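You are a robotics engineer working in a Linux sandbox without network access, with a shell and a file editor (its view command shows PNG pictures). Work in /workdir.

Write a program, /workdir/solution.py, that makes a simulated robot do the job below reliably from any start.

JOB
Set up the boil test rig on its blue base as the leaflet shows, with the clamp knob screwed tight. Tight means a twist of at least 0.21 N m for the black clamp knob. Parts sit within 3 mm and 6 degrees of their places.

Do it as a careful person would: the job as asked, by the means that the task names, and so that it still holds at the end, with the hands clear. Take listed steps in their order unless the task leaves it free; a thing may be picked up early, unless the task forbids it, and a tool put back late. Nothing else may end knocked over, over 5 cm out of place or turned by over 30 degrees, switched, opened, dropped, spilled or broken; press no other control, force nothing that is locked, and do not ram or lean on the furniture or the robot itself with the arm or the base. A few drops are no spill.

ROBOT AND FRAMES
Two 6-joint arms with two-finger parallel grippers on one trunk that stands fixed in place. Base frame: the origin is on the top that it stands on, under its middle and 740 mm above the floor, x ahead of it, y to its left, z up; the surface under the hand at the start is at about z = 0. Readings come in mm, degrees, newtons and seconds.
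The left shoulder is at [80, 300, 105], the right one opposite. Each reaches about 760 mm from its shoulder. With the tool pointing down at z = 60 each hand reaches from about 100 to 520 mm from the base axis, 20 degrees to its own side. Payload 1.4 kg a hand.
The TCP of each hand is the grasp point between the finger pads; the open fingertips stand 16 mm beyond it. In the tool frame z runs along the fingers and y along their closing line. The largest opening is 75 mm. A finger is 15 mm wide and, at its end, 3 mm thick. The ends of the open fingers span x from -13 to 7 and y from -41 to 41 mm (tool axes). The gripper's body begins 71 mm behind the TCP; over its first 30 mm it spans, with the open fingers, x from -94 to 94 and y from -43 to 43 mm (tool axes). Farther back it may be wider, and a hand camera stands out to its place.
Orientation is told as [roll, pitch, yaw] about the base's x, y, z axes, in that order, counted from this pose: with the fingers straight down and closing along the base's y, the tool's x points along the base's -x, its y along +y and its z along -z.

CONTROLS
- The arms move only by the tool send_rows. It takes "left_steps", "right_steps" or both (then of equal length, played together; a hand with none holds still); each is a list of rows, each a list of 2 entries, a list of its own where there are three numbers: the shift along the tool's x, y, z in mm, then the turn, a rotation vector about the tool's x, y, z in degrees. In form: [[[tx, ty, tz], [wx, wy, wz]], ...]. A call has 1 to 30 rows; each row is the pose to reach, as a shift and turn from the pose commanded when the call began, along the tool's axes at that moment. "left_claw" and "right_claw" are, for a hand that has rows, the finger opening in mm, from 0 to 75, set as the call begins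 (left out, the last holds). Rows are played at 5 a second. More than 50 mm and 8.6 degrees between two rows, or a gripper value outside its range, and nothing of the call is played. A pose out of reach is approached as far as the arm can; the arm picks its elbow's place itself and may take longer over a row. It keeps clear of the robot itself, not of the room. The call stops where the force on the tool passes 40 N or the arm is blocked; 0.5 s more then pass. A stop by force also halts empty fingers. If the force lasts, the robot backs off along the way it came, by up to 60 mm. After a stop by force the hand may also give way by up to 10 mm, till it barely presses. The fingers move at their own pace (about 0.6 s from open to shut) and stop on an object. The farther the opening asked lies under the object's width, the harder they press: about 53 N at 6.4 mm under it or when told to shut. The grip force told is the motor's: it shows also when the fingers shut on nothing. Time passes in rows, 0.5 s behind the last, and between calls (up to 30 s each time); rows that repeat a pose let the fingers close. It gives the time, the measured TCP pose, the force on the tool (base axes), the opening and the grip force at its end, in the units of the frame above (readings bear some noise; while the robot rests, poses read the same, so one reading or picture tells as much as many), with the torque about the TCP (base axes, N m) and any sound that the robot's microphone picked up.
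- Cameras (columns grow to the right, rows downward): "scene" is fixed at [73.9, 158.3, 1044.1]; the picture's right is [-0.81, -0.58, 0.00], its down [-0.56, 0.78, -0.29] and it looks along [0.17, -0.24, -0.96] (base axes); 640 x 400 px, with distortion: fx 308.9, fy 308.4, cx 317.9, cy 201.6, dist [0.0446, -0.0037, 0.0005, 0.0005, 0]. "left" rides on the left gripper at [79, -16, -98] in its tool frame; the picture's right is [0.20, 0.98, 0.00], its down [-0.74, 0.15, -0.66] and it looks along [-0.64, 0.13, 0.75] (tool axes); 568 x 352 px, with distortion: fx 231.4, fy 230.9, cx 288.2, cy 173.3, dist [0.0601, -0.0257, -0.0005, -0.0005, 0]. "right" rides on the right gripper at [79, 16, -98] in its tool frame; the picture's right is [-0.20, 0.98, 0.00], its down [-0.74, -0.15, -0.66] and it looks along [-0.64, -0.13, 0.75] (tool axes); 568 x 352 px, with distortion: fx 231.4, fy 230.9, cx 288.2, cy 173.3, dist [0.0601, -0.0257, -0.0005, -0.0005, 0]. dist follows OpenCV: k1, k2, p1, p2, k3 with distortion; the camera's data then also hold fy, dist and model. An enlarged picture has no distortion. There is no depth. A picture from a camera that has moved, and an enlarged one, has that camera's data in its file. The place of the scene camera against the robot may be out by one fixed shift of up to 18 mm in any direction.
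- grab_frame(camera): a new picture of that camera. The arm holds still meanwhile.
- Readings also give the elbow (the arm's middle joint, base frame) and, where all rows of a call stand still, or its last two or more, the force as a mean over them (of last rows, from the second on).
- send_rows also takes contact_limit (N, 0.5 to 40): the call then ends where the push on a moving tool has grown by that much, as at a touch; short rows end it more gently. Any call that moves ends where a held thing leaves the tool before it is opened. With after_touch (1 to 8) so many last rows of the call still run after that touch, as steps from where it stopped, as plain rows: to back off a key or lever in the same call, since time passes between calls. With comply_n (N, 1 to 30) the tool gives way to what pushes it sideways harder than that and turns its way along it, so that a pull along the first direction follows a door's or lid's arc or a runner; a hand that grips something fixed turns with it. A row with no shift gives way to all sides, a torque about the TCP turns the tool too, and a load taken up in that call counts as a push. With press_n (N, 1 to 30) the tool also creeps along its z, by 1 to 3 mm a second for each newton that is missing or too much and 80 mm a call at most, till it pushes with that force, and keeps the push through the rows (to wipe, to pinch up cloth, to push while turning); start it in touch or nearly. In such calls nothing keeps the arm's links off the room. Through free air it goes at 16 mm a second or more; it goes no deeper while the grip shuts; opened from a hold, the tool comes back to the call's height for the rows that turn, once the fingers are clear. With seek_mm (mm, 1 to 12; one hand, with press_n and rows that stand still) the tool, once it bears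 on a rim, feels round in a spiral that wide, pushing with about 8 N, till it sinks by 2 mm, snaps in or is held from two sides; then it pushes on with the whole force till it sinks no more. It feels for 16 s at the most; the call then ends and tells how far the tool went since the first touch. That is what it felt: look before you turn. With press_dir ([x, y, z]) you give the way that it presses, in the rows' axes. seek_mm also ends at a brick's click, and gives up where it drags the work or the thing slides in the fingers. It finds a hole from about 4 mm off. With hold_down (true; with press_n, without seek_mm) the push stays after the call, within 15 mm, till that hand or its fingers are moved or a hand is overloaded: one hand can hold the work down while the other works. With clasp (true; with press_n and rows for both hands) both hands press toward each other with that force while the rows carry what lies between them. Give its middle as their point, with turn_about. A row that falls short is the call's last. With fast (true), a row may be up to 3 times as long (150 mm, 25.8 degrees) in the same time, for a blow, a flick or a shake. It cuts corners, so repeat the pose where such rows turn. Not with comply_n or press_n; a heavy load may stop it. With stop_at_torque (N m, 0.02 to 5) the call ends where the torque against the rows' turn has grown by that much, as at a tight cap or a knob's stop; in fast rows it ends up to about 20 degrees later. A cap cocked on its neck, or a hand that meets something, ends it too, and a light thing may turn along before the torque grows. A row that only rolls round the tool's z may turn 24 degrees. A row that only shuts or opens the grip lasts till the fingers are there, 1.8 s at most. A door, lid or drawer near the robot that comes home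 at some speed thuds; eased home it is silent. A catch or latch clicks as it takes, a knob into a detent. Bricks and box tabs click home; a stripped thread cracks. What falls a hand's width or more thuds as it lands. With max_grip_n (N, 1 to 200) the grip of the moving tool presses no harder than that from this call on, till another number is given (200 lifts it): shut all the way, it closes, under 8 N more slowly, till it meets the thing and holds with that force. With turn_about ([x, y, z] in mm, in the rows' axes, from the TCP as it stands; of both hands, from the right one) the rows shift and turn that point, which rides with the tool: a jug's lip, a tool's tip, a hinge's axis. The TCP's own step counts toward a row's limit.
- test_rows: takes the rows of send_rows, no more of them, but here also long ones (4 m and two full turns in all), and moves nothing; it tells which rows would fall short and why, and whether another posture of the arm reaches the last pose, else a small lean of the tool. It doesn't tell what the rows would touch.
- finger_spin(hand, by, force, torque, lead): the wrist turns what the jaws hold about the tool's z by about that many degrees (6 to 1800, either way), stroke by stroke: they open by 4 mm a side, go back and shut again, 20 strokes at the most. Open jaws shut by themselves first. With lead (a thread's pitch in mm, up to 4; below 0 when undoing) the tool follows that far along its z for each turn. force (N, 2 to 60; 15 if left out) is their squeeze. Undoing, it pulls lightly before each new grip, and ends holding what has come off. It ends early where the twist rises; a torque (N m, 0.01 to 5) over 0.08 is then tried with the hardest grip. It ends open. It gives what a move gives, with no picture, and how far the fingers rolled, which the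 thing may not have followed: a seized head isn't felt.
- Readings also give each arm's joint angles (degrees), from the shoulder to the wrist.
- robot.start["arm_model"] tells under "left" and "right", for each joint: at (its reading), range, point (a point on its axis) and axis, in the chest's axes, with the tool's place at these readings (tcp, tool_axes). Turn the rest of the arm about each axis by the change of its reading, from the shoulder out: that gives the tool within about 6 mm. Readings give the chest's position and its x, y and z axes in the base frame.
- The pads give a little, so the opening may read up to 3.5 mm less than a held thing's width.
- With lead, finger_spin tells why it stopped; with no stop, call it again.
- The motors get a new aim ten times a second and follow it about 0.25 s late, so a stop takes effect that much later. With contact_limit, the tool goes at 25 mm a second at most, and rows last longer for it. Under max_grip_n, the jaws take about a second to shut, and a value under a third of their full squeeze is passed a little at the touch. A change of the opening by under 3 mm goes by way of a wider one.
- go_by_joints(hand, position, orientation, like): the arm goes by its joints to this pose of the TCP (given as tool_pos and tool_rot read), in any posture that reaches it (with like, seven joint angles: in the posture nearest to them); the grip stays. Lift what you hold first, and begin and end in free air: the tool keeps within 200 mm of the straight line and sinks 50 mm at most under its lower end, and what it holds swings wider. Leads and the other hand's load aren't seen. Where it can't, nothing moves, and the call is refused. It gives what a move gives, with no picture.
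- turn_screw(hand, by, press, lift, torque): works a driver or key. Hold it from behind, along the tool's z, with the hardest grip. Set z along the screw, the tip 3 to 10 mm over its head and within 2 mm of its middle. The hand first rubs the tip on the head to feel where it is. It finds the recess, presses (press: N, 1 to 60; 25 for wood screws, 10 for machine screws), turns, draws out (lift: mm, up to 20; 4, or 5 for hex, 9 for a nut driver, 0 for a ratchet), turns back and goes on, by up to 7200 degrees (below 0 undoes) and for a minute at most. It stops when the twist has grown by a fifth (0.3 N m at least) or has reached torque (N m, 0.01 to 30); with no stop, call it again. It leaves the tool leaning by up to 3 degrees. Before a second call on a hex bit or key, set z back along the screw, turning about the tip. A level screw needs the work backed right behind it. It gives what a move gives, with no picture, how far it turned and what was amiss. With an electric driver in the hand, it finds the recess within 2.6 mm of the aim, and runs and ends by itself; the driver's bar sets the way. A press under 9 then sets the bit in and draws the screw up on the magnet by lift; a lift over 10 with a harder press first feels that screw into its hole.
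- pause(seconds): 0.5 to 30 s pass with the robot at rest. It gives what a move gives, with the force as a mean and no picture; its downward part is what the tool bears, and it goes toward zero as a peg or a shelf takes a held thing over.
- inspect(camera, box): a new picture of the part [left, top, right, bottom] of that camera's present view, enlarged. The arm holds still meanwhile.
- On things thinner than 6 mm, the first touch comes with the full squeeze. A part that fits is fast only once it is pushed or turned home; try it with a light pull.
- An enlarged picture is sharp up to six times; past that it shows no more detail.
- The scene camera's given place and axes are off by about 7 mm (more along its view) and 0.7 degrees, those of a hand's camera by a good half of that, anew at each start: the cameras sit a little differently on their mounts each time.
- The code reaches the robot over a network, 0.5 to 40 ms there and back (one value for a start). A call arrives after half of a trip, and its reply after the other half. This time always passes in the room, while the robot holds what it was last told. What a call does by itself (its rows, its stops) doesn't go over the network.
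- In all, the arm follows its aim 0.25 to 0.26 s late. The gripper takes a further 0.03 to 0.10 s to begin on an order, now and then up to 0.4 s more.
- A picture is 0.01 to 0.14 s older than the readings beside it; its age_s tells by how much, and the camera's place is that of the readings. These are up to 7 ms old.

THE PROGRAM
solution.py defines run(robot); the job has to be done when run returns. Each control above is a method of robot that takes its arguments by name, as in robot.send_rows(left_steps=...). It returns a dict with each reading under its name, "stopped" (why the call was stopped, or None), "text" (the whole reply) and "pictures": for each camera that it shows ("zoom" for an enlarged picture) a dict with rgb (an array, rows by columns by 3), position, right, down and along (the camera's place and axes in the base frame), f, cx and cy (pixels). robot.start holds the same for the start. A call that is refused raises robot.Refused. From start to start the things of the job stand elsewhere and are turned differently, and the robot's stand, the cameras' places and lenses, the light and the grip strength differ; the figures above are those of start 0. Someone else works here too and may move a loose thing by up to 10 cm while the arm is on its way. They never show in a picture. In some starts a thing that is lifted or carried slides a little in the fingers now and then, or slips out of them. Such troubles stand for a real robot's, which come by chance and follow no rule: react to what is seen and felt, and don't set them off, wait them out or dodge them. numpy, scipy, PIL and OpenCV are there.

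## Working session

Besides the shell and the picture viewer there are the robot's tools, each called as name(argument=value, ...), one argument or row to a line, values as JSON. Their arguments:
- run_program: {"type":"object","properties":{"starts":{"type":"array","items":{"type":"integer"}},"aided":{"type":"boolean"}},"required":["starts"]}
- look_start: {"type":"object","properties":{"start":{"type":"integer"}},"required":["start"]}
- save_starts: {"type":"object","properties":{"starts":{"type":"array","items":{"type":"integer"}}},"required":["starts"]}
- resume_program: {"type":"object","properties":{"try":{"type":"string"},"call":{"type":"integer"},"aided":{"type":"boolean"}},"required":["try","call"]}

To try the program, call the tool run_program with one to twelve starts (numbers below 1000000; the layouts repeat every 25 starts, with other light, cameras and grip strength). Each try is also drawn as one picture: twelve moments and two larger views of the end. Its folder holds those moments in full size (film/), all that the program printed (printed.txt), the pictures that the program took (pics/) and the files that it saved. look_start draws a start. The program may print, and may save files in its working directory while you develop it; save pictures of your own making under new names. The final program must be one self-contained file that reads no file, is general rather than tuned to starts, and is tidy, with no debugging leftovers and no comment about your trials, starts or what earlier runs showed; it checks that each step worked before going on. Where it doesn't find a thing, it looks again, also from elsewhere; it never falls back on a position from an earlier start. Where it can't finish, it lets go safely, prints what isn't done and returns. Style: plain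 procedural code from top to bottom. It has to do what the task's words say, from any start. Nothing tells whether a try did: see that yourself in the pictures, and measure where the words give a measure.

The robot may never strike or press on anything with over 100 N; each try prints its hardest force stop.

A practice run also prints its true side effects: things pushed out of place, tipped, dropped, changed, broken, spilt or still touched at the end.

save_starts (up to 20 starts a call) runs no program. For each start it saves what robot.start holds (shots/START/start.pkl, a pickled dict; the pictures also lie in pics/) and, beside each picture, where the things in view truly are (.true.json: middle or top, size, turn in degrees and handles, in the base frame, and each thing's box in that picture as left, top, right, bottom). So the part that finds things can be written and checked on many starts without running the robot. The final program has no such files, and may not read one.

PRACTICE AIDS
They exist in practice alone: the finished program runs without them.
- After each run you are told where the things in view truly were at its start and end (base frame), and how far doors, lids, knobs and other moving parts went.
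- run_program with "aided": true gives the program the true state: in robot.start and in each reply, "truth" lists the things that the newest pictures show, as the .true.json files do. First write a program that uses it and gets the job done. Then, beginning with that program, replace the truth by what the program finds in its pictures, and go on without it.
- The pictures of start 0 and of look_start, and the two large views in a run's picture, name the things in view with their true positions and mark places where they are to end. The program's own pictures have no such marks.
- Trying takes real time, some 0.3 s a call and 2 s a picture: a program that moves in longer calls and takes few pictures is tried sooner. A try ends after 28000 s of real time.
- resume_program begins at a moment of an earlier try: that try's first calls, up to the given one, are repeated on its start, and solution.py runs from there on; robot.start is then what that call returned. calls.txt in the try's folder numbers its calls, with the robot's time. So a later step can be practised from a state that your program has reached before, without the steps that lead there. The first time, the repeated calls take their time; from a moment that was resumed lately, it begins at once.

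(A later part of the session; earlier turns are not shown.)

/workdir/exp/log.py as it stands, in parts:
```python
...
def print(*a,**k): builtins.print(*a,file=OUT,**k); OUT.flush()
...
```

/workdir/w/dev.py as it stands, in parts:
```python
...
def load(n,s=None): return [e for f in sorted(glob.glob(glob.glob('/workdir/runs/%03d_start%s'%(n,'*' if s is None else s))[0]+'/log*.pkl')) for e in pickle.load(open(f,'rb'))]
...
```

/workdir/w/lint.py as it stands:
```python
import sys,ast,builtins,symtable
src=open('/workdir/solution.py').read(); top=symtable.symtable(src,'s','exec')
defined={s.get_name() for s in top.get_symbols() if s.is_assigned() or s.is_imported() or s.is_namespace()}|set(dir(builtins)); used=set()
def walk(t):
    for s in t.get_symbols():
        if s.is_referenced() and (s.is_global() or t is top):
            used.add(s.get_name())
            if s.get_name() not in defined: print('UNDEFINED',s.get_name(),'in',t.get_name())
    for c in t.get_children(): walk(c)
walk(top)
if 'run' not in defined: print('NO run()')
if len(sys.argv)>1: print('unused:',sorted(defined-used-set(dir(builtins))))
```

run_program(
  starts=[0,2,3,21],
)

```text
start 0: the program ran to its end; ended at 965 s after 623 calls; force stops 0; side effects: none; picture: runs/041_start0/film.png
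truly, at the start (base frame, mm): round heat tile middle [233.0, 276.0, 13.0], turned 110.0 degrees; brass test burner middle [154.0, -109.0, 11.0], turned 177.0 degrees; white wick roll middle [381.0, 236.0, 24.0], turned -36.0 degrees; copper simmer ring middle [138.0, 1.0, 6.0], turned 149.0 degrees; black spacer middle [381.0, -347.0, 39.0], turned 89.0 degrees; black spacer middle [117.0, -229.0, 30.0], turned -166.0 degrees; red pot ring middle [349.0, -508.0, 18.0], turned 90.0 degrees; small test pot middle [121.0, 159.0, 25.0], turned -56.0 degrees; cork lid middle [558.0, 143.0, 9.0], turned -17.0 degrees; orange probe bung middle [473.0, -375.0, 18.0], turned 22.0 degrees; green probe arm middle [81.0, -434.0, 10.0], turned 146.0 degrees; dial thermometer middle [187.0, -318.0, 30.0], turned 59.0 degrees; draft screen middle [425.0, 55.0, 54.0], turned -90.0 degrees; draft screen middle [425.0, 180.0, 54.0], turned -90.0 degrees; black clamp knob middle [162.0, -167.0, 11.0], turned -24.0 degrees; blue rig base middle [314.0, -120.0, 102.0], turned -90.0 degrees
truly, at the end (base frame, mm): round heat tile middle [265.0, 205.0, 16.0], turned 107.0 degrees; brass test burner middle [154.0, -109.0, 11.0], turned 177.0 degrees; white wick roll middle [381.0, 236.0, 24.0], turned -36.0 degrees; copper simmer ring middle [138.0, 1.0, 6.0], turned 149.0 degrees; black spacer middle [381.0, -347.0, 39.0], turned 88.0 degrees; black spacer middle [117.0, -229.0, 30.0], turned -166.0 degrees; red pot ring middle [264.0, 353.0, 10.0], turned -45.0 degrees; small test pot middle [121.0, 159.0, 25.0], turned -56.0 degrees; cork lid middle [558.0, 143.0, 9.0], turned -17.0 degrees; orange probe bung middle [473.0, -375.0, 18.0], turned 22.0 degrees; green probe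 arm middle [290.0, 77.0, 19.0], turned -91.0 degrees; dial thermometer middle [187.0, -318.0, 30.0], turned 58.0 degrees; draft screen middle [425.0, 55.0, 54.0], turned -90.0 degrees; draft screen middle [425.0, 180.0, 54.0], turned -90.0 degrees; black clamp knob middle [162.0, -167.0, 11.0], turned -24.0 degrees; blue rig base middle [314.0, -120.0, 102.0], turned -90.0 degrees
RIGHTED probe arm 422.9
RIGHTED heat tile 603.0
RIGHTED pot ring 943.9

start 2: the program ran to its end; ended at 583 s after 376 calls; force stops 0; side effects: none; picture: runs/041_start2/film.png
truly, at the start (base frame, mm): round heat tile middle [359.0, 419.0, 16.0], turned 87.0 degrees; brass test burner middle [374.0, 350.0, 20.0], turned -108.0 degrees; white wick roll middle [520.0, 316.0, 11.0], turned 90.0 degrees; copper simmer ring middle [399.0, -78.0, 15.0], turned -82.0 degrees; black spacer middle [268.0, -282.0, 39.0], turned -163.0 degrees; red pot ring middle [39.0, -140.0, 10.0], turned 6.0 degrees; small test pot middle [130.0, 162.0, 25.0], turned -16.0 degrees; cork lid middle [361.0, 511.0, 9.0], turned -54.0 degrees; orange probe bung middle [199.0, 8.0, 18.0], turned 139.0 degrees; green probe arm middle [470.0, -257.0, 19.0], turned -89.0 degrees; dial thermometer middle [180.0, -67.0, 21.0], turned -147.0 degrees; draft screen middle [425.0, 255.0, 54.0], turned -90.0 degrees; draft screen middle [425.0, 380.0, 54.0], turned -90.0 degrees; black clamp knob middle [216.0, -361.0, 11.0], turned 31.0 degrees; boil test rig board middle [344.0, 80.0, 25.0], turned -90.0 degrees; blue rig base middle [314.0, 80.0, 102.0], turned -90.0 degrees
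truly, at the end (base frame, mm): round heat tile middle [359.0, 419.0, 16.0], turned 87.0 degrees; brass test burner middle [374.0, 350.0, 20.0], turned -108.0 degrees; white wick roll middle [520.0, 316.0, 11.0], turned 90.0 degrees; copper simmer ring middle [115.0, 29.0, 6.0], turned 94.0 degrees; black spacer middle [318.0, -261.0, 39.0], turned -28.0 degrees; black spacer middle [268.0, -282.0, 39.0], turned -163.0 degrees; red pot ring middle [39.0, -140.0, 10.0], turned 6.0 degrees; small test pot middle [130.0, 162.0, 25.0], turned -16.0 degrees; cork lid middle [289.0, -95.0, 18.0], turned -96.0 degrees; orange probe bung middle [199.0, 8.0, 18.0], turned 139.0 degrees; green probe arm middle [270.0, 279.0, 19.0], turned 0.0 degrees; dial thermometer middle [180.0, -67.0, 21.0], turned -147.0 degrees; draft screen middle [424.0, 255.0, 54.0], turned -90.0 degrees; draft screen middle [424.0, 380.0, 54.0], turned -90.0 degrees; black clamp knob middle [216.0, -361.0, 11.0], turned 31.0 degrees; blue rig base middle [314.0, 80.0, 102.0], turned -90.0 degrees
FAILED lid the right arm did not get through
RIGHTED probe arm 371.1
RIGHTED simmer ring 555.2

start 3: the program ran to its end; ended at 353 s after 229 calls; force stops 0; side effects: rig lid is still touched; picture: runs/041_start3/film.png
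truly, at the start (base frame, mm): round heat tile middle [268.0, 631.0, 7.0], turned -79.0 degrees; brass test burner middle [290.0, 410.0, 20.0], turned 7.0 degrees; white wick roll middle [55.0, 480.0, 15.0], turned 100.0 degrees; copper simmer ring middle [127.0, 113.0, 6.0], turned 0.0 degrees; black spacer middle [477.0, 118.0, 39.0], turned 65.0 degrees; black spacer middle [472.0, 193.0, 39.0], turned 32.0 degrees; red pot ring middle [350.0, -204.0, 19.0], turned -102.0 degrees; small test pot middle [169.0, 295.0, 30.0], turned -107.0 degrees; cork lid middle [482.0, 447.0, 18.0], turned 119.0 degrees; orange probe bung middle [444.0, 78.0, 18.0], turned 175.0 degrees; green probe arm middle [201.0, -104.0, 19.0], turned 10.0 degrees; dial thermometer middle [479.0, -204.0, 21.0], turned -13.0 degrees; draft screen middle [425.0, 355.0, 54.0], turned -90.0 degrees; draft screen middle [425.0, 480.0, 54.0], turned -90.0 degrees; black clamp knob middle [528.0, -118.0, 11.0], turned -87.0 degrees; boil test rig board middle [344.0, 180.0, 25.0], turned -90.0 degrees
truly, at the end (base frame, mm): brass test burner middle [290.0, 410.0, 20.0], turned 7.0 degrees; white wick roll middle [55.0, 480.0, 15.0], turned 100.0 degrees; copper simmer ring middle [127.0, 113.0, 6.0], turned 0.0 degrees; black spacer middle [477.0, 118.0, 39.0], turned 65.0 degrees; black spacer middle [472.0, 193.0, 39.0], turned 32.0 degrees; red pot ring middle [350.0, -204.0, 19.0], turned -102.0 degrees; small test pot middle [169.0, 295.0, 30.0], turned -107.0 degrees; cork lid middle [305.0, -137.0, 351.0], turned 167.0 degrees; orange probe bung middle [444.0, 78.0, 18.0], turned 175.0 degrees; green probe arm middle [201.0, -104.0, 19.0], turned 10.0 degrees; dial thermometer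 middle [479.0, -204.0, 21.0], turned -13.0 degrees; draft screen middle [425.0, 355.0, 54.0], turned -90.0 degrees; draft screen middle [425.0, 480.0, 54.0], turned -90.0 degrees; black clamp knob middle [528.0, -118.0, 11.0], turned -87.0 degrees; blue rig base middle [314.0, 180.0, 102.0], turned -90.0 degrees; boil test rig board middle [344.0, 180.0, 25.0], turned -90.0 degrees
RIGHTED lid 352.6
GAVE UP no free way for the right arm

start 21: the program ran to its end; ended at 344 s after 224 calls; force stops 0; side effects: rig probe arm is still touched; picture: runs/041_start21/film.png
truly, at the start (base frame, mm): round heat tile middle [60.0, 99.0, 7.0], turned 31.0 degrees; brass test burner middle [197.0, -53.0, 20.0], turned -78.0 degrees; white wick roll middle [202.0, 57.0, 24.0], turned 124.0 degrees; copper simmer ring middle [265.0, 121.0, 15.0], turned -5.0 degrees; black spacer middle [546.0, -252.0, 12.0], turned 95.0 degrees; black spacer middle [447.0, -201.0, 39.0], turned 179.0 degrees; red pot ring middle [258.0, -478.0, 10.0], turned 15.0 degrees; small test pot middle [360.0, 409.0, 25.0], turned -146.0 degrees; cork lid middle [177.0, 331.0, 14.0], turned 168.0 degrees; orange probe bung middle [379.0, -208.0, 18.0], turned -19.0 degrees; green probe arm middle [379.0, -407.0, 18.0], turned -90.0 degrees; dial thermometer middle [177.0, -314.0, 21.0], turned -27.0 degrees; draft screen middle [425.0, 155.0, 54.0], turned -90.0 degrees; draft screen middle [425.0, 280.0, 54.0], turned -90.0 degrees; black clamp knob middle [441.0, -279.0, 20.0], turned 19.0 degrees; blue rig base middle [314.0, -20.0, 102.0], turned -90.0 degrees
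truly, at the end (base frame, mm): round heat tile middle [60.0, 99.0, 7.0], turned 31.0 degrees; brass test burner middle [197.0, -53.0, 20.0], turned -78.0 degrees; white wick roll middle [202.0, 57.0, 24.0], turned 124.0 degrees; copper simmer ring middle [265.0, 121.0, 15.0], turned -5.0 degrees; black spacer middle [546.0, -252.0, 12.0], turned 95.0 degrees; black spacer middle [447.0, -201.0, 39.0], turned 179.0 degrees; red pot ring middle [258.0, -478.0, 10.0], turned 15.0 degrees; small test pot middle [360.0, 409.0, 25.0], turned -146.0 degrees; cork lid middle [177.0, 331.0, 14.0], turned 168.0 degrees; green probe arm middle [426.0, 91.0, 230.0], turned -107.0 degrees; dial thermometer middle [177.0, -314.0, 21.0], turned -27.0 degrees; draft screen middle [425.0, 155.0, 54.0], turned -90.0 degrees; draft screen middle [425.0, 280.0, 54.0], turned -90.0 degrees; black clamp knob middle [441.0, -279.0, 20.0], turned 19.0 degrees; blue rig base middle [314.0, -20.0, 102.0], turned -90.0 degrees; boil test rig leaflet middle [604.0, -20.0, 133.0], turned -90.0 degrees
RIGHTED probe arm 344.5
GAVE UP no free way for the right arm
```

```bash
cd /workdir; for s in 0 2 3 21; do echo "== $s"; cut -c1-260 runs/041_start$s/out.txt; done; cd w; python - <<'E'
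exec(open('dev.py').read())
for s in (0,2,3,21):
  for e in load(41,s):
    if e['tag']=='said' and e['name']!='go_by_joints': print(s,e['call'],e['time'],e['text'][:330])
E
```

```text
== 0
180 s probe arm r 11.4 bench   ! lies otherwise
198 s probe arm r 11.9 bench 220 s pass probe arm to l w12 cost -13.3 call 138 ok, hold off [ 0.9  0.6 -0.3 -0.1 -0.  -0.1] 3
-- laid wrong
277 s probe arm l 29.5 hand   ! the probe arm is not where it was
307 s probe arm l 29.0 hand 332 s pass probe arm to r w23 cost 13.4 call 211 ok, hold off [ 0.7  0.4  0.1  1.1  0.1 -0.2] 3
402 s probe arm l 2.0  442 s heat tile l 3.0  471 s pass heat tile to r w56 cost -13.6 call 308 ok, hold off [-0.   0.5 -0.1  0.7  1.3 -0.2] 3
-- laid wrong
533 s heat tile r 30.6 hand 564 s pass heat tile to l w56 cost 11.6 call 366 ok, hold off [ 0.6  0.4 -0.2 -0.2 -0.4  0. ] 3
631 s pot ring r 23.3 hand 657 s pass pot ring to l w12 cost -11.0 call 428 ok, hold off [-0.2 -0.2  0.3  0.2 -0.   0.2] 3
-- laid wrong
719 s pot ring l 25.7 hand 754 s pass pot ring to r w23 cost 15.0 call 489 ok, hold off [-0.2 -0.   1.8  0.8 -0.7 -0.3] 3
826 s pot ring r 25.8 hand 851 s pass pot ring to l w66 cost 16.0 call 548 ok, hold off [-0.5  0.3  1.3  0.3 -0.1 -0. ] 3
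920 s pot ring l 2.8  cpu 169
== 2
196 s lid l 2.6  218 s pass lid to r w58 cost -6.9 call 140 ok, hold off [-1.   0.4  0.5 -0.1  0.   0.1] 3
  STOP 260.9 ['travel', 'set_down', 'put_aside'] None
  ! 289 s probe arm r 2.2    ! no pass
  ! no pass
  ! no pass
  ! no pass
  ! no pass
  ! no pass
-- laid wrong
340 s probe arm l 0.5  399 s simmer ring l 1.0  428 s pass simmer ring to r w46 cost -11.7 call 282 ok, hold off [-0.2 -0.1 -0.3  0.8  1.   0.1] 3
-- laid wrong
488 s simmer ring l 28.4 hand 522 s pass simmer ring to r w46 cost 11.4 call 341 ok, hold off [-0.2  0.3 -0.2  0.2 -0.1 -0.1] 3
   held up at 2.9cpu 81
== 3
202 s lid l 2.6  227 s pass lid to r w58 cost -2.8 call 148 ok, hold off [ 0.6 -0.4  0.7  0.1 -0.1  0.2] 3
-- laid wrong
285 s lid l 26.0 hand 320 s pass lid to r w26 cost 8.3 call 207 ok, hold off [-0.4 -0.3  1.1  0.3 -0.8 -0. ] 3
cpu 78
== 21
197 s probe arm r 4.9 bench 225 s pass probe arm to l w12 cost -9.8 call 145 ok, hold off [ 0.5 -0.6 -0.4 -0.5  0.1 -0.2] 3
-- laid wrong
286 s probe arm l 26.6 hand 315 s pass probe arm to r w23 cost 8.4 call 202 ok, hold off [0.1 0.1 0.2 0.3 1.2 0.1] 3
cpu 80
2 164 259.9 right hand out of reach, approached as far as the arm can: row 21 (row 21: the arm would meet the other arm; short by 7.0 mm and 1.0 degrees)
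```

```bash
cd /workdir && ls && ls src w exp | head -150 && cat mk.sh && wc -l src/*.py
```

```text
exp
mk.sh
pics
runs
shots
solution.py
src
start0
w
exp:
arg.py
common.py
e1.py
e10.py
e11.py
e12.py
e13.py
e14.py
e15.py
e16.py
e17.py
e2.py
e20.py
e21.py
e3.py
e4.py
e5.py
e6.py
e7.py
e8.py
e9.py
log.py
wrap.py

src:
a_kin.py
b_mesh.py
c_fit.py
d_parts.py
e_space.py
f_motion.py
g_view.py
h_survey.py
i_plan.py
j_hand.py
z_run.py

w:
a.png
a.txt
b.png
b.txt
base.pkl
base2.pkl
c3.pkl
c4.pkl
cal.py
cal18.pkl
cal19.pkl
cal2.py
cal20.pkl
cal21.pkl
cal3.py
cal4.py
crops.pkl
dev.py
e1.py
ed.py
ed1.py
ed2.py
ed3.py
ed4.py
ed5.py
ed6.py
errs.pkl
fb.py
fb2.py
fb3.py
fp.py
gr.py
gr2.py
gr3.py
kin0.py
knob.pkl
knobtool.pkl
leaf.pkl
lg.py
lint.py
o1.txt
o2.txt
old_build.py
p0.txt
p1.py
p1.txt
parts0.py
plays.pkl
plot.py
r11_0.pkl
r11_1.pkl
r46_0.pkl
r46_1.pkl
r8_0.pkl
r8_1.pkl
room.py
scenes0.png
scenes18.png
scenes9.png
selfc.npz
selfc.pkl
sheet.py
show.py
solution_040.py
src_bak1
src_bak2
src_bak3
src_bak4
src_bak5
src_bak6
src_bak7
src_bak8
src_bak9
t.py
t1.py
t2.py
t3.py
t4.py
t5.py
t6.py
t7.py
tidy1.py
v1.py
v10.py
v11.py
v12.py
v13.py
v14.py
v15.py
v16.py
v17.py
v18.py
v19.py
v2.py
v20.py
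v21.py
v22.py
v23.py
v24.py
v25.py
v26.py
v27.py
v28.py
v29.py
v29.txt
v3.py
v30.py
v31.py
v32.py
v33.py
v34.py
#!/bin/bash
cat "$@" > /workdir/solution.py; python /workdir/w/lint.py
   187 src/a_kin.py
    96 src/b_mesh.py
   174 src/c_fit.py
   175 src/d_parts.py
   184 src/e_space.py
   207 src/f_motion.py
   296 src/g_view.py
   231 src/h_survey.py
   253 src/i_plan.py
   695 src/j_hand.py
    14 src/z_run.py
  2512 total
```

```bash
cd /workdir && cat src/j_hand.py
```

```text
# ---------------------------------------------------------------- watching closely
# A track is what is known of one shape's pose: the pose and the information on it, kept up from picture to picture.

SEEN = 0.42
SCATTER = np.vstack([np.zeros(6), np.kron(np.random.default_rng(0).normal(size=(30, 6)), [[1.2], [-1.2]])])


def new_track(shape, T, point, mm, degrees):
    """A track that is loose by so much along and about the axes of T's frame, at this point of that frame."""
    R, lever = T[:3, :3], point - apply(T, shape["middle"])
    rows = np.block([[R, np.radians(np.cross(R.T, lever)).T], [0 * R, R]])
    no_spin = np.diag([0, 0, 0, 0, 0, 20 * shape.get("round", False)])
    known = rows.T @ held_by(mm, degrees) @ rows + no_spin
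    return Record(shape=shape, pose=T, known=known, share=0.0, in_view=0.0, evidence=0.0)


def refit(track, sights, mm, count=400, tries=1):
    """Bring the track up to these sights, seeking its edges within so many millimetres, from so many guesses."""
    pic, C, _ = sights[0]
    middle = track.shape["middle"]
    per_mm = pic["f"] / norm(apply(track.pose, middle) - C[:3, 3])
    reach = np.geomspace(max(mm * per_mm, 3), max(0.5 * per_mm, 2), 4)

    def merit(fit):
        gone = nudge_of(inverse(track.pose) @ fit.pose, middle)
        return fit.share - 0.004 * gone @ track.known @ gone

    starts = SCATTER[:tries] @ np.linalg.cholesky(np.linalg.inv(track.known)).T
    fits = [fit_pose(track.shape, track.pose, sights, track.known, reach, count, start) for start in starts]
    fit = max(fits, key=merit)
    track.share, track.in_view, track.evidence = fit.share, fit.in_view, fit.evidence
    if fit.share > SEEN:
        track.pose = fit.pose
        track.known = np.linalg.inv(np.linalg.inv(track.known + fit.told) + np.linalg.inv(held_by(0.4, 0.25)))
    return fit.share > SEEN


def missing(track, least=SEEN):
    return track.share < least and track.in_view > 0.3


def box_around(kind, T, margin):
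    skin = apply(T, kind.skin)
    return corners_around((skin.min(0) + skin.max(0)) / 2, np.ptp(skin, axis=0) / 2 + margin)


def hold_track(arm, looseness=1.0):
    mm, degrees = looseness * np.array([(1.5, 0.8, 1.5), (1.5, 4, 2)])
    return new_track(arm.load.kind.shape, arm.hold, PINCH, mm, degrees)


def watch_hold(job, arm, track, pics):
    """See how the hand holds its load; if that matches worse than before, it may have slid and is sought widely."""
    back = inverse(tool_pose(job, arm))
    sights = [(pic, back @ C, [(shape, back @ T) for shape, T in blockers])
              for pic, C, blockers in sights_of(job, pics, arm.load)]
    usual = track.share or 0.68
    refit(track, sights, 3, tries=3 if track.share else 9)
    for looseness, poor in ((3, usual - 0.08), (8, SEEN + 0.06)):
        if track.share < poor:
            wide = hold_track(arm, looseness)
            refit(wide, sights, 4, tries=33)
            track = wide if wide.share > max(track.share + 0.06, SEEN) else track
    arm.hold = track.pose
    return track


# ---------------------------------------------------------------- watching the rig
# A camera tells little along its line of sight, so the free hand watches from the side. While the hands work at the
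# rig, each arm's frame is trimmed till the rig lies in its pictures where it is held to be.

SWAYING = (POT_RING, POT, LID, BUNG, PROBE_ARM, KNOB, THERMOMETER)
RIG_CORNERS = corners_around((0, 0, 95), (67, 100, 95))


def trim(job, arm, pics, things):
    """Set the arm's frame, and with it these pictures of its camera, right by the base and the things on it.

    Where that matches badly, the base may have been pushed over the board, and is sought more widely.
    """
    back, sights = inverse(job.base.pose), sights_of(job, pics, job.base, *things)
    shape = mesh(*[placed(back @ thing.pose, solid) for thing in (job.base, *things) for solid in thing.kind.solids])
    track = arm.rig or new_track(shape, job.base.pose, tool_pose(job, arm)[:3, 3], 2.0, (0.35, 0.35, 0.6))
    track.shape, track.pose = shape, job.base.pose
    refit(track, sights, 2.5 if arm.rig else 5, 1200)
    if track.share < 0.58 and track.in_view > 0.1:
        wide = new_track(shape, job.base.pose, apply(job.base.pose, (*POST, 80)), (7, 7, 1.5), (0.3, 0.3, 4))
        if refit(wide, sights, 6, 300, 41) and refit(wide, sights, 2.5, 1200) and wide.share > track.share + 0.06:
            track = wide
    arm.rig, shift = track, job.base.pose @ inverse(track.pose)
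    arm.foot = shift @ arm.foot
    for pic in pics:
        pic["pose"] = shift @ pic["pose"]


def end_trims(job):
    """Undo the trims. The base is loose, so most of what they agree on is taken for a move of its own."""
    middle = apply(job.base.pose, BASE.middle)
    seen = [nudge_of(FOOT[arm.hand] @ inverse(arm.foot), middle) for arm in job.arms.values() if arm.rig]
    if seen:
        move = np.mean(seen, 0) * (1, 1, 0, 0, 0, 1)
        shift = nudge(move * np.clip(norm(move) / 5, 0.5, 1), middle)
        for thing in (job.base, *job.mounted):
            thing.pose = shift @ thing.pose
    for arm in job.arms.values():
        arm.foot, arm.rig = FOOT[arm.hand], None


def review(job, pics, things):
    """See anew how these mounted things sit, each starting from where the thing that bears it now is."""
    before = {thing: thing.pose for thing in (job.base, *job.mounted)}
    for thing, step in zip(job.mounted, LEAFLET_STEPS):
        bearer = receiver(job, step)
        if thing in things:
            thing.pose = bearer.pose @ between(step.seat, inverse(before[bearer]) @ thing.pose, 0.7)
            mm = 0.6, 0.6, 1.5 if step.kind is KNOB else 0.5
            track = new_track(thing.kind.shape, thing.pose, thing.pose[:3, 3], mm, (1.2, 1.2, 2))
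            if refit(track, sights_of(job, pics, thing), 2.5, 300) and track.in_view > 0.15:
                thing.pose = track.pose


def watch_rig(job, viewers, points, anew):
    """Close pictures of the points from these hands, in trimmed frames; anew, what can sway is reviewed too."""
    close, swaying = [], [thing for thing in job.mounted if thing.kind in SWAYING]
    for arm in viewers:
        for holder in filter(lambda holder: holder.load, job.arms.values()):
            holder.load.pose = tool_pose(job, holder) @ holder.hold
        pics = [look(job, arm, points), look(job, arm, apply(job.base.pose, RIG_CORNERS))]
        if anew and swaying and arm is not viewers[-1]:
            trim(job, arm, pics, [thing for thing in job.mounted if thing not in swaying])
            review(job, pics, swaying)
        trim(job, arm, pics, job.mounted)
        close.append(pics[0])
    return [{**pic, "grippers": grippers_of(job)} for pic in close]


def post_witness(job, arm, points, tools):
    """Bring the other hand to where it sees the points from the side, clear of this arm at those tool poses.

    A second try at a step is watched from another side than the last. Gives the arms to look with, this one last.
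    """
    middle, other = points.mean(0), other_arm(job, arm)
    own = unit(apply(tools[0], arm.given_mount[:3, 3]) - middle)

    def liking(_, q, eyes):
        ways = eyes - middle
        across, anew = (np.linalg.norm(np.cross(unit(ways), way), axis=1) for way in (own, job.watched_from))
        off_range = np.abs(np.linalg.norm(ways, axis=1) - 250)
        return 5 * np.minimum(across, 0.9) + 4 * anew - np.abs(elevation(ways) - 30) / 20 - off_range / 100

    opening = opening_of(job, arm) + RELEASE_GAP
    keep_off = [b for T in tools for b in arm_blocks(arm, solve_joints(arm.foot, T), opening)]
    try:
        take_view(job, best_views(job, [other], points, liking, keep_off=keep_off, margin=28), False)
    except Trouble:
        go_home(job, other)
        return [arm]
    job.watched_from = unit(apply(tool_pose(job, other), other.given_mount[:3, 3]) - middle)
    return [other, arm]


# ---------------------------------------------------------------- taking and setting down

def pinch_height(job, arm):
    return apply(tool_pose(job, arm), PINCH)[2]


def lead_of(job, arm):
    """How far the aim lies below the hand; it grows as the hand presses down."""
    return np.diff(apply(chain(arm.foot, np.array([arm.aim, read_joints(job, arm)]))[-1], PINCH)[:, 2])[0]


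def lift(job, arm, T):
    if not glide(job, arm, T, 14.0):
        glide(job, arm, T, 14.0)


def over(thing, T, tool):
    """The tool drawn up along its pads till its fingertips are well clear of the thing at T."""
    depth = apply(T, thing.kind.skin)[:, 2].max() - apply(tool, PINCH)[2]
    return shifted(tool, max(BENCH_RISES[0], depth + 20) * upward(tool))


def first_sight(job, arm, thing):
    """A track of the thing from close by; it is sought widely where it matches poorly, and also upside down."""
    kind, T, middle = thing.kind, thing.pose, apply(thing.pose, thing.kind.middle)
    sights = sights_of(job, [look(job, arm, box_around(kind, T, 12))], thing)
    level = abs(wrap(angle_between(T[:3, 2], Z), 90)) < 3 and len(leanings(job, middle, kind.radius)) == 1
    tilt = 1.0 if level else 5.0
    track = new_track(kind.shape, T, middle, (4, 4, 2), (tilt, tilt, 1.5 if kind is SCREEN and not job.setbacks else 6))
    refit(track, sights, 3, tries=17)
    if track.share < 0.56:
        wide = new_track(kind.shape, T, middle, (7, 7, 3), (5, 5, 12))
        refit(wide, sights, 4, tries=41)
        track = wide if wide.share > track.share + 0.08 else track
    if 180 in kind.rests:
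        upside_down = track.pose @ nudge(np.r_[0, 0, 0, 180 * X], kind.middle)
        other = new_track(kind.shape, upside_down, middle, (3, 3, 2), (2, 2, 3))
        refit(other, sights, 3, tries=5)
        track = other if other.evidence > 1.25 * track.evidence and other.share > track.share else track
    if track.share < max(0.52 - 0.025 * job.setbacks, SEEN) and (track.in_view > 0.3 or job.setbacks < 4):
        forget(job, thing, middle, "is not where it was")
    return track


def close_on(job, thing, plan, track, back):
    """Come up to the thing from that way back, following it in the pictures, and grip it.

    Tells False, with the fingers still open, if it lies otherwise than was planned for.
    """
    arm, kind, tool_on_part = plan.arm, thing.kind, inverse(thing.pose) @ plan.tool
    for rise in (28, 17, 11):
        if rise < 28:
            refit(track, sights_of(job, [look(job, arm, box_around(kind, thing.pose, 12))], thing), 3, tries=3)
        if missing(track, 0.3):
            forget(job, thing, apply(thing.pose, kind.middle), "is not where it was")
        thing.pose = track.pose
        if max(np.divide(gap(thing.pose @ tool_on_part, plan.tool), (10, 10))) > 1:
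            return False
        if not glide(job, arm, shifted(thing.pose @ tool_on_part, rise * back), 10.0):
            raise Trouble(f"the hand could not get to the {kind.name}")
    for rise in (7.5, 4.5, 2, 0):
        if not job.stopped and norm(job.reading[arm.hand + "_wrist_force"]) < 11:
            glide(job, arm, shifted(thing.pose @ tool_on_part, rise * back))
    if max(np.divide(gap(tool_pose(job, arm), thing.pose @ tool_on_part), (4, 3))) > 1:
        raise Trouble(f"the fingers could not get round the {kind.name}")
    set_claw(job, arm, 0)
    if opening_of(job, arm) < max(plan.width - 4.5, 0.3) or opening_of(job, arm) > plan.width + 2.5:
        set_claw(job, arm, plan.width + TAKE_GAP)
        raise Trouble(f"the fingers missed the {kind.name}")
    arm.load, arm.grip_width, arm.held_width, thing.held = thing, plan.width, opening_of(job, arm), True
    arm.hold = inverse(tool_pose(job, arm)) @ thing.pose
    arm.hold[1, 3] -= (arm.hold @ np.append(apply(tool_on_part, PINCH), 1))[1]
    return True


def confirm_hold(job, arm):
    """Feel and see that the hand has its load; a hold that isn't seen is not to be tried at the seat."""
    check_hold(job, arm)
    pic = look(job, arm, box_around(arm.load.kind, tool_pose(job, arm) @ arm.hold, 14))
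    arm.tries_left = 0 if missing(watch_hold(job, arm, hold_track(arm), [pic])) else 3


def take(job, thing, plan):
    """Come down on the thing and lift it; tells False if it lies otherwise than was planned for."""
    arm, clear = plan.arm, over(thing, thing.pose, plan.tool)
    go_home(job, other_arm(job, arm))
    travel(job, arm, solve_joints(arm.foot, clear), plan.width + TAKE_GAP)
    track = first_sight(job, arm, thing)
    try:
        if not close_on(job, thing, plan, track, upward(plan.tool)):
            return False
    finally:
        if not (arm.load and plan.in_place):
            lift(job, arm, clear)
    confirm_hold(job, arm)
    return True


def pass_on(job, giver, plan):
    """Hold the load out to the other hand, and let go only once that has it."""
    thing, taker = giver.load, plan.arm
    go_home(job, taker)
    travel(job, giver, plan.posture)
    rest(job, 1.5)
    thing.pose, plan.tool = tool_pose(job, giver) @ giver.hold, tool_pose(job, giver) @ plan.beside
    travel(job, taker, solve_joints(taker.foot, plan.tool @ BACKED_OFF), plan.width + TAKE_GAP)
    check_hold(job, giver)
    rest(job, 1.5)
    track = new_track(thing.kind.shape, thing.pose, apply(thing.pose, thing.kind.middle), 4, 2.5)
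    if not refit(track, sights_of(job, [look(job, taker, box_around(thing.kind, thing.pose, 16))], thing), 3, tries=25):
        raise Trouble(f"the other hand does not see the {thing.kind.name}")
    try:
        if not close_on(job, thing, plan, track, -plan.tool[:3, 2]):
            raise Trouble(f"the {thing.kind.name} is not held as it seemed")
        giver.load = None
        set_claw(job, giver, giver.grip_width + TAKE_GAP)
        lift(job, giver, tool_pose(job, giver) @ BACKED_OFF)
    finally:
        lift(job, taker, plan.tool @ BACKED_OFF)
    job.route, job.stops = "seat", []
    confirm_hold(job, taker)


def lower(job, arm, T, rises, steer_down_to, push=5.0):
    """Step down through the rises over the tool pose T till something holds the hand up; tells the rise left."""
    start, goal, arm.slack = lead_of(job, arm), apply(T, PINCH)[2], arm.aim - read_joints(job, arm)
    for before, rise in zip([pinch_height(job, arm) - goal, *rises], rises):
        height = pinch_height(job, arm)
        if rise >= steer_down_to:
            done = glide(job, arm, shifted(T, rise * Z), 6.0)
        else:
            done = trace(job, arm, shifted(T, np.linspace(before * Z, rise * Z, 2 + int(abs(before - rise) / 6))))
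        check_hold(job, arm)
        start += np.clip(lead_of(job, arm) - start, 0, 0.1 * abs(height - pinch_height(job, arm)))
        if not done or lead_of(job, arm) - start > push:
            break
    return pinch_height(job, arm) - goal


def let_go(job, arm):
    """Take the push off, and open the fingers just enough."""
    relax(job, arm)
    thing = arm.load
    thing.pose, thing.held, arm.load = tool_pose(job, arm) @ arm.hold, False, None
    set_claw(job, arm, arm.grip_width + RELEASE_GAP)


def set_down(job, arm, tool):
< truncated lines 312-376 >
...     break
        halts = [min(left + 7, step.entry + 5.5)] * 2
        glide(job, arm, shifted(goal, halts[0] * Z), 6.0)
    raise Trouble(f"the {step.kind.name} stopped {left:.0f} mm short of its seat")


def check_seat(job, step, thing, viewers):
    """Look whether the thing, now free, sits where it should; only then does it count as mounted."""
    guesses, thing.pose = (seat_of(job, step), thing.pose), seat_of(job, step)
    pics = watch_rig(job, viewers, box_around(step.kind, thing.pose, 22), True)
    tracks = [new_track(step.kind.shape, T, T[:3, 3], mm, 2.5) for T, mm in zip(guesses, (1.2, (2.5, 2.5, 4)))]
    for track, tries in zip(tracks, (5, 13)):
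        refit(track, sights_of(job, pics, thing), 2.5, tries=tries)
    track = tracks[int(tracks[1].share > tracks[0].share + 0.05)]
    if track.in_view > 0.15:
        if track.share < SEEN:
            forget(job, thing, thing.pose[:3, 3] * (1, 1, 0), "is not in its seat")
        thing.pose = track.pose
        if misfit(job, step, thing.pose) > job.leeway:
            job.leeway = min(job.leeway + 0.2, 1.6)
            raise Trouble(f"the {step.kind.name} sits askew")
    thing.seated = True
    job.mounted.append(thing)


def seat(job, arm, step, tool, drop):
    """Put what the hand holds into its seat, with the tool ending at about that pose, and see that it sits."""
    thing, place = arm.load, seat_of(job, step)
    arm.hold = inverse(tool) @ as_seated(job, step, tool @ arm.hold)
    top = step.entry + 26
    if at_seat(job, step, tool_pose(job, arm) @ arm.hold):
        top = min(top, pinch_height(job, arm) - apply(tool, PINCH)[2] + BENCH_RISES[0])
    else:
        go_home(job, other_arm(job, arm))
        travel(job, arm, solve_joints(arm.foot, shifted(tool, top * Z)))
    skin, foot = job.dice.permutation(step.kind.skin)[:12], step.kind.foot
    points = np.vstack([apply(shifted(place, (min(top, step.entry) + 8) * Z), skin * (1, 1, 0.3) + 0.7 * foot),
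                        apply(place, skin[:6] * (1, 1, 0) + (2 * step.kind.middle[2] - foot[2] + 4) * Z)])
    viewers = post_witness(job, arm, points, shifted(tool, np.linspace(top * Z, drop * Z, 4)))
    try:
        try:
            check_hold(job, arm)
            left = put_in(job, arm, step, viewers, drop)
            let_go(job, arm)
        except Trouble as trouble:
            if arm.load:
                raise
            print(trouble)
            thing.pose = tool_pose(job, arm) @ arm.hold
            job.things.append(thing)
            set_claw(job, arm, arm.grip_width + RELEASE_GAP)
        lift(job, arm, shifted(tool_pose(job, arm), min(22, apply(tool, PINCH)[2] + top - pinch_height(job, arm)) * Z))
        arm.rig = None
        check_seat(job, step.upright, thing, viewers)
    finally:
        if not arm.load or top > step.entry + 10:
            lift(job, arm, shifted(tool, top * Z))
        end_trims(job)


def only_hold(arm):
    return Record(tools=inverse(arm.hold)[None], widths=np.array([arm.grip_width]), costs=np.zeros(1))


def put_aside(job, arm):
    """Set what the hand holds on the bench: at one of the rated stops or, failing these, just as it hangs."""
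    thing = arm.load
    tool = best_stop(job, arm, thing, only_hold(arm))[2]
    if tool is None:
        turns = np.array([tool_axes(yaw, 20) for yaw in range(0, 360, 45)]) @ arm.hold[:3, :3]
        job.stops = [(0.0, T) for T in free_places(job, thing, turns)]
        tool = best_stop(job, arm, thing, only_hold(arm))[2]
    if tool is None:
        raise Trouble(f"there is no place to set the {thing.kind.name} down")
    job.stops = []
    set_down(job, arm, tool)


def deliver(job, arm, step):
    """Take what the hand holds to its seat or, if this hold won't do for that, to the other hand or the bench."""
    check_hold(job, arm)
    thing, now = arm.load, tool_pose(job, arm) @ arm.hold
    if at_seat(job, step, now):
        return seat(job, arm, step, seat_of(job, step) @ inverse(as_seated(job, step, now)) @ tool_pose(job, arm), 0)
    options = [(ways_to_seat(job, arm, thing, only_hold(arm), way_in), way_in) for way_in in [step, *step.slanted]]
    ways, way_in = min(options, key=lambda option: option[0].costs[0] + option[1].cost)
    if arm.tries_left > 0 or thing.kind is SCREEN:
        if ways.costs[0] < (np.inf if job.route == "seat" else REGRIP_COST):
            arm.tries_left -= 1
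            return seat(job, arm, way_in, ways.tools[0], ways.left[0])
        if job.route == "hand" or thing.kind is SCREEN:
            arm.tries_left -= 1
            plan = plan_pass(job, arm, thing.kind, inverse(arm.hold), arm.grip_width, onward_costs(job, thing, step))
            if plan.cost == np.inf:
                raise Trouble(f"there is no way to pass on the {thing.kind.name}")
            return pass_on(job, arm, plan)
    job.stops = job.stops or rate_stops(job, thing, onward_costs(job, thing, step))
    put_aside(job, arm)


# ---------------------------------------------------------------- screwing the knob tight
# The arm cannot point straight down that high, so the hand swings round the stud, stroke by stroke.

KNOB_DOWN = 183.5
FIRM_TWIST = 0.36
USUAL_DRAG = 0.08


def plan_strokes(job, knob):
    """The arm, the tool's pose at the start of a stroke, the width of the knob there, and the stroke's angle."""
    best = Record(cost=np.inf)
    for arm in job.arms.values():
        holds = holds_of(arm, KNOB)
        for stroke in (120, 105, 90, 75, 60, 45):
            ways = ways_at(job, arm, knob, holds, knob.pose, np.array([25.0, 0, -8]), drop=-8, stroke=stroke)
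            costs = ways.costs + holds.costs + 400 / stroke
            k = costs.argmin()
            if costs[k] < best.cost:
                best = Record(arm=arm, tool=ways.tools[k], width=holds.widths[k], stroke=stroke, cost=costs[k])
    if best.cost == np.inf:
        raise Trouble("there is no way to turn the knob")
    best.drags, best.sways = {}, np.zeros((best.stroke + 1, 3))
    return best


def twist_felt(job, arm, axis):
    lever = (tool_pose(job, arm)[:3, 3] - axis) / 1000
    return job.reading[arm.hand + "_torque"][2] + np.cross(lever, job.reading[arm.hand + "_wrist_force"])[2]


def yielding(job, arm):
    """A level shift that takes off the hand's sideways push on what it grips; the base would slide under little."""
    force = np.multiply(job.reading[arm.hand + "_wrist_force"], (1, 1, 0))
    return 0.45 * unit(force) * np.clip(norm(force) - 1.0, 0, 8)


def turn_once(job, plan, axis, leap):
    """One clockwise stroke in leaps, and in small steps once the knob resists; gives the angle and whether it is firm.

    The plan keeps what earlier strokes met at each angle: the sideways shift that they had to give, and the twist
    of the arm's own friction; only the twist beyond that counts.
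    """
    arm, angle, start, twists = plan.arm, 0, tool_pose(job, plan.arm), [0.0]
    while angle < plan.stroke:
        goal = min(angle + 4 if twists[-1] > 0.15 else (angle // leap + 1) * leap, plan.stroke)
        angles = [*np.linspace(angle, goal, 1 + math.ceil((goal - angle) / 6)), goal]
        poses = np.array([shifted(turned(start, -Z * a, axis), plan.sways[round(a)]) for a in angles])
        done = trace(job, arm, [poses[0], *shifted(poses[1:], yielding(job, arm))])
        plan.sways += np.outer((np.arange(plan.stroke + 1) - angle).clip(0, goal - angle) / 80, yielding(job, arm))
        angle, felt = goal, twist_felt(job, arm, axis)
        before = plan.drags.setdefault(round(angle / 15), [USUAL_DRAG] * 2)
        twists.append(felt - np.median(before))
        before += [felt] if twists[-1] < 0.1 and leap > 10 else []
        if not done or np.mean(twists[-3:]) > FIRM_TWIST or min(twists[-7:]) > 0.7 * FIRM_TWIST:
            return angle, done
    return angle, False


def watch_knob(job, viewers, knob):
    """See how high the knob stands on the stud."""
    end_trims(job)
    rest(job, 1.2)
    pics = watch_rig(job, viewers, box_around(KNOB, knob.pose, 22), False)
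    track = new_track(KNOB.shape, knob.pose, knob.pose[:3, 3], (0.4, 0.4, 1.5), 1.0)
    refit(track, sights_of(job, pics, knob), 2, tries=7)
    height = apply(inverse(job.base.pose), track.pose[:3, 3])[2]
    knob.pose = job.base.pose @ pose((*POST, height))
    if missing(track) and height > KNOB_DOWN + 5 and job.setbacks > 1:
        job.mounted.remove(knob)
        forget(job, knob, knob.pose[:3, 3] * (1, 1, 0), "has left the stud")
    return height


def tighten(job, knob):
    """Turn the knob down its thread till it is home and resists firmly in two strokes running."""
    height = apply(inverse(job.base.pose), knob.pose[:3, 3])[2]
    knob.pose = job.base.pose @ pose((*POST, height))
    plan = plan_strokes(job, knob)
    arm, tool_on_knob = plan.arm, inverse(knob.pose) @ plan.tool
    go_home(job, other_arm(job, arm))
    travel(job, arm, solve_joints(arm.foot, shifted(plan.tool, 25 * Z)), plan.width + TAKE_GAP)
    swept = [turned(shifted(plan.tool, rise * Z), -Z * a, knob.pose[:3, 3])
             for rise in (-8, 20) for a in np.linspace(0, plan.stroke, 5)]
    viewers = post_witness(job, arm, apply(knob.pose, corners_around((0, 0, 0), (20, 20, 10))), swept)
    try:
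        glide(job, arm, shifted(plan.tool, 14 * Z))
        strayed, firm = 0.0, False
        for stroke in range(round(9 * 360 / plan.stroke)):
            if stroke % 3 == 0 or strayed > 2.2 or firm:
                height = watch_knob(job, viewers, knob)
            start, axis = knob.pose @ tool_on_knob, knob.pose[:3, 3]
            for _ in range(2 + (stroke == 0)):
                glide(job, arm, start)
            set_claw(job, arm, 0)
            start = tool_pose(job, arm)
            if abs(opening_of(job, arm) - plan.width) > 4 or norm((apply(start, PINCH) - axis)[:2]) > 6:
                raise Trouble("the fingers missed the knob")
            axis = axis + start[:3, 1] * (start[:3, 1] @ (apply(start, PINCH) - axis))
            was_firm = firm
            angle, firm = turn_once(job, plan, axis, 6 if firm else 35 if height > KNOB_DOWN + 3.5 else 15)
            strayed = norm((apply(tool_pose(job, arm), PINCH) - knob.pose[:3, 3])[:2])
            set_claw(job, arm, plan.width + TAKE_GAP)
            if firm and was_firm and height < KNOB_DOWN + 3.5:
                job.tight = True
                return
            trace(job, arm, [turned(start, -Z * a, axis) for a in np.linspace(angle, 0, 1 + math.ceil(angle / 7.5))])
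    finally:
        set_claw(job, arm, plan.width + TAKE_GAP)
        lift(job, arm, shifted(tool_pose(job, arm), 25 * Z))
        end_trims(job)
    raise Trouble("the knob is not tight yet")


# ---------------------------------------------------------------- the job

def inspect_thing(job, thing):
    """Look closely at the thing, steeply, but not so steeply that its top could pass for its bottom."""
    place = apply(thing.pose, thing.kind.middle)

    def liking(arm, q, eyes):
        ways = eyes - place
        return -np.abs(elevation(ways) - 63) / 10 - np.abs(np.linalg.norm(ways, axis=1) - 260) / 60

    points = corners_around(place, (55, 55, 0))
    scan(job, take_view(job, best_views(job, list(job.arms.values()), points, liking, thing, checks=12)), thing)


def take_stock(job, side=0 * X):
    """Forget where the loose parts lay, and look over the bench till none lacks; after setbacks, over all of it."""
    job.things = [thing for thing in job.things if thing.seated or thing.held or thing.kind is SCREEN]
    survey(job, bench_spots(job), lambda: not job.setbacks and not any(lacking(job, kind) for kind in COLOURS), side)


def locate(job, kind):
    """The loose things of this kind that were seen just now; looks near, then everywhere, then from other sides."""
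    if kind is SCREEN:
        return loose(job, kind) or [new_thing(job, SCREEN, job.bench @ T) for T in HOLDERS]
    for side in (0 * X, 0 * X, Y, -Y, X):
        for thing in sorted(loose(job, kind), key=lambda thing: -thing.belief):
            job.last_place = apply(thing.pose, kind.middle)
            inspect_thing(job, thing)
            found = [t for t in loose(job, kind) if norm(t.pose[:3, 3] - job.last_place) < 140]
            if found:
                job.last_place = None
                return found
        if job.last_place is None:
            take_stock(job, side)
        else:
            spots, place, job.last_place = bench_spots(job), job.last_place, None
            survey(job, spots[np.linalg.norm(spots - place, axis=1) < 200], lambda: not lacking(job, kind), side)
    job.setbacks += 4
    raise Trouble(f"the {kind.name} was not found")


def fetch(job, step):
    """Take the step's part: where it sits askew in its seat, or else from the bench."""
    askew = [thing for thing in loose(job, step.kind) if at_seat(job, step, thing.pose)]
    found = askew or locate(job, step.kind)
    for _ in range(3):
        plans = [(plan_take(job, thing, step, bool(askew)), thing) for thing in found]
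        plan, thing = min(plans, key=lambda entry: entry[0].cost)
        thing.belief = 0.0
        if plan.cost == np.inf:
            raise Trouble(f"there is no way to take the {step.kind.name}")
        job.stops, job.route = plan.stops, plan.route
        if take(job, thing, plan):
            return
    raise Trouble(f"the {step.kind.name} does not lie as it seemed")


def holders(job):
    return [arm for arm in job.arms.values() if arm.load]


def mount(job, step):
    """Carry out one step of the leaflet, starting afresh from how things stand after each setback."""
    job.setbacks, job.leeway, job.watched_from = 0, 1.0, np.zeros(3)
    for _ in range(24):
        try:
            if len(job.mounted) > LEAFLET_STEPS.index(step):
                if step.kind is KNOB:
                    tighten(job, job.mounted[-1])
                return
            if holders(job):
                deliver(job, holders(job)[0], step)
            else:
                fetch(job, step)
        except (Trouble, job.robot.Refused) as trouble:
            job.setbacks += 1
            print(trouble)
            if job.setbacks > 17:
                break
            if job.setbacks % 6 == 0 and not holders(job):
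                take_stock(job)
    raise Trouble(f"the {step.kind.name} could not be put in place")


def get_ready(job):
    raise_hands(job)
    first = find_base(job)
    park_arms(job)
    for arm in (first, other_arm(job, first)):
        calibrate(job, arm)
    find_leaflet(job)
    for T in HOLDERS:
        new_thing(job, SCREEN, job.bench @ T)
    take_stock(job)


def withdraw(job):
    """Set down what a hand still holds, and take both hands away from the rig."""
    for _ in range(3):
        for arm in job.arms.values():
            try:
                if arm.load:
                    put_aside(job, arm)
                go_home(job, arm)
            except (Trouble, job.robot.Refused) as trouble:
                job.setbacks += 1
                print(trouble)
```

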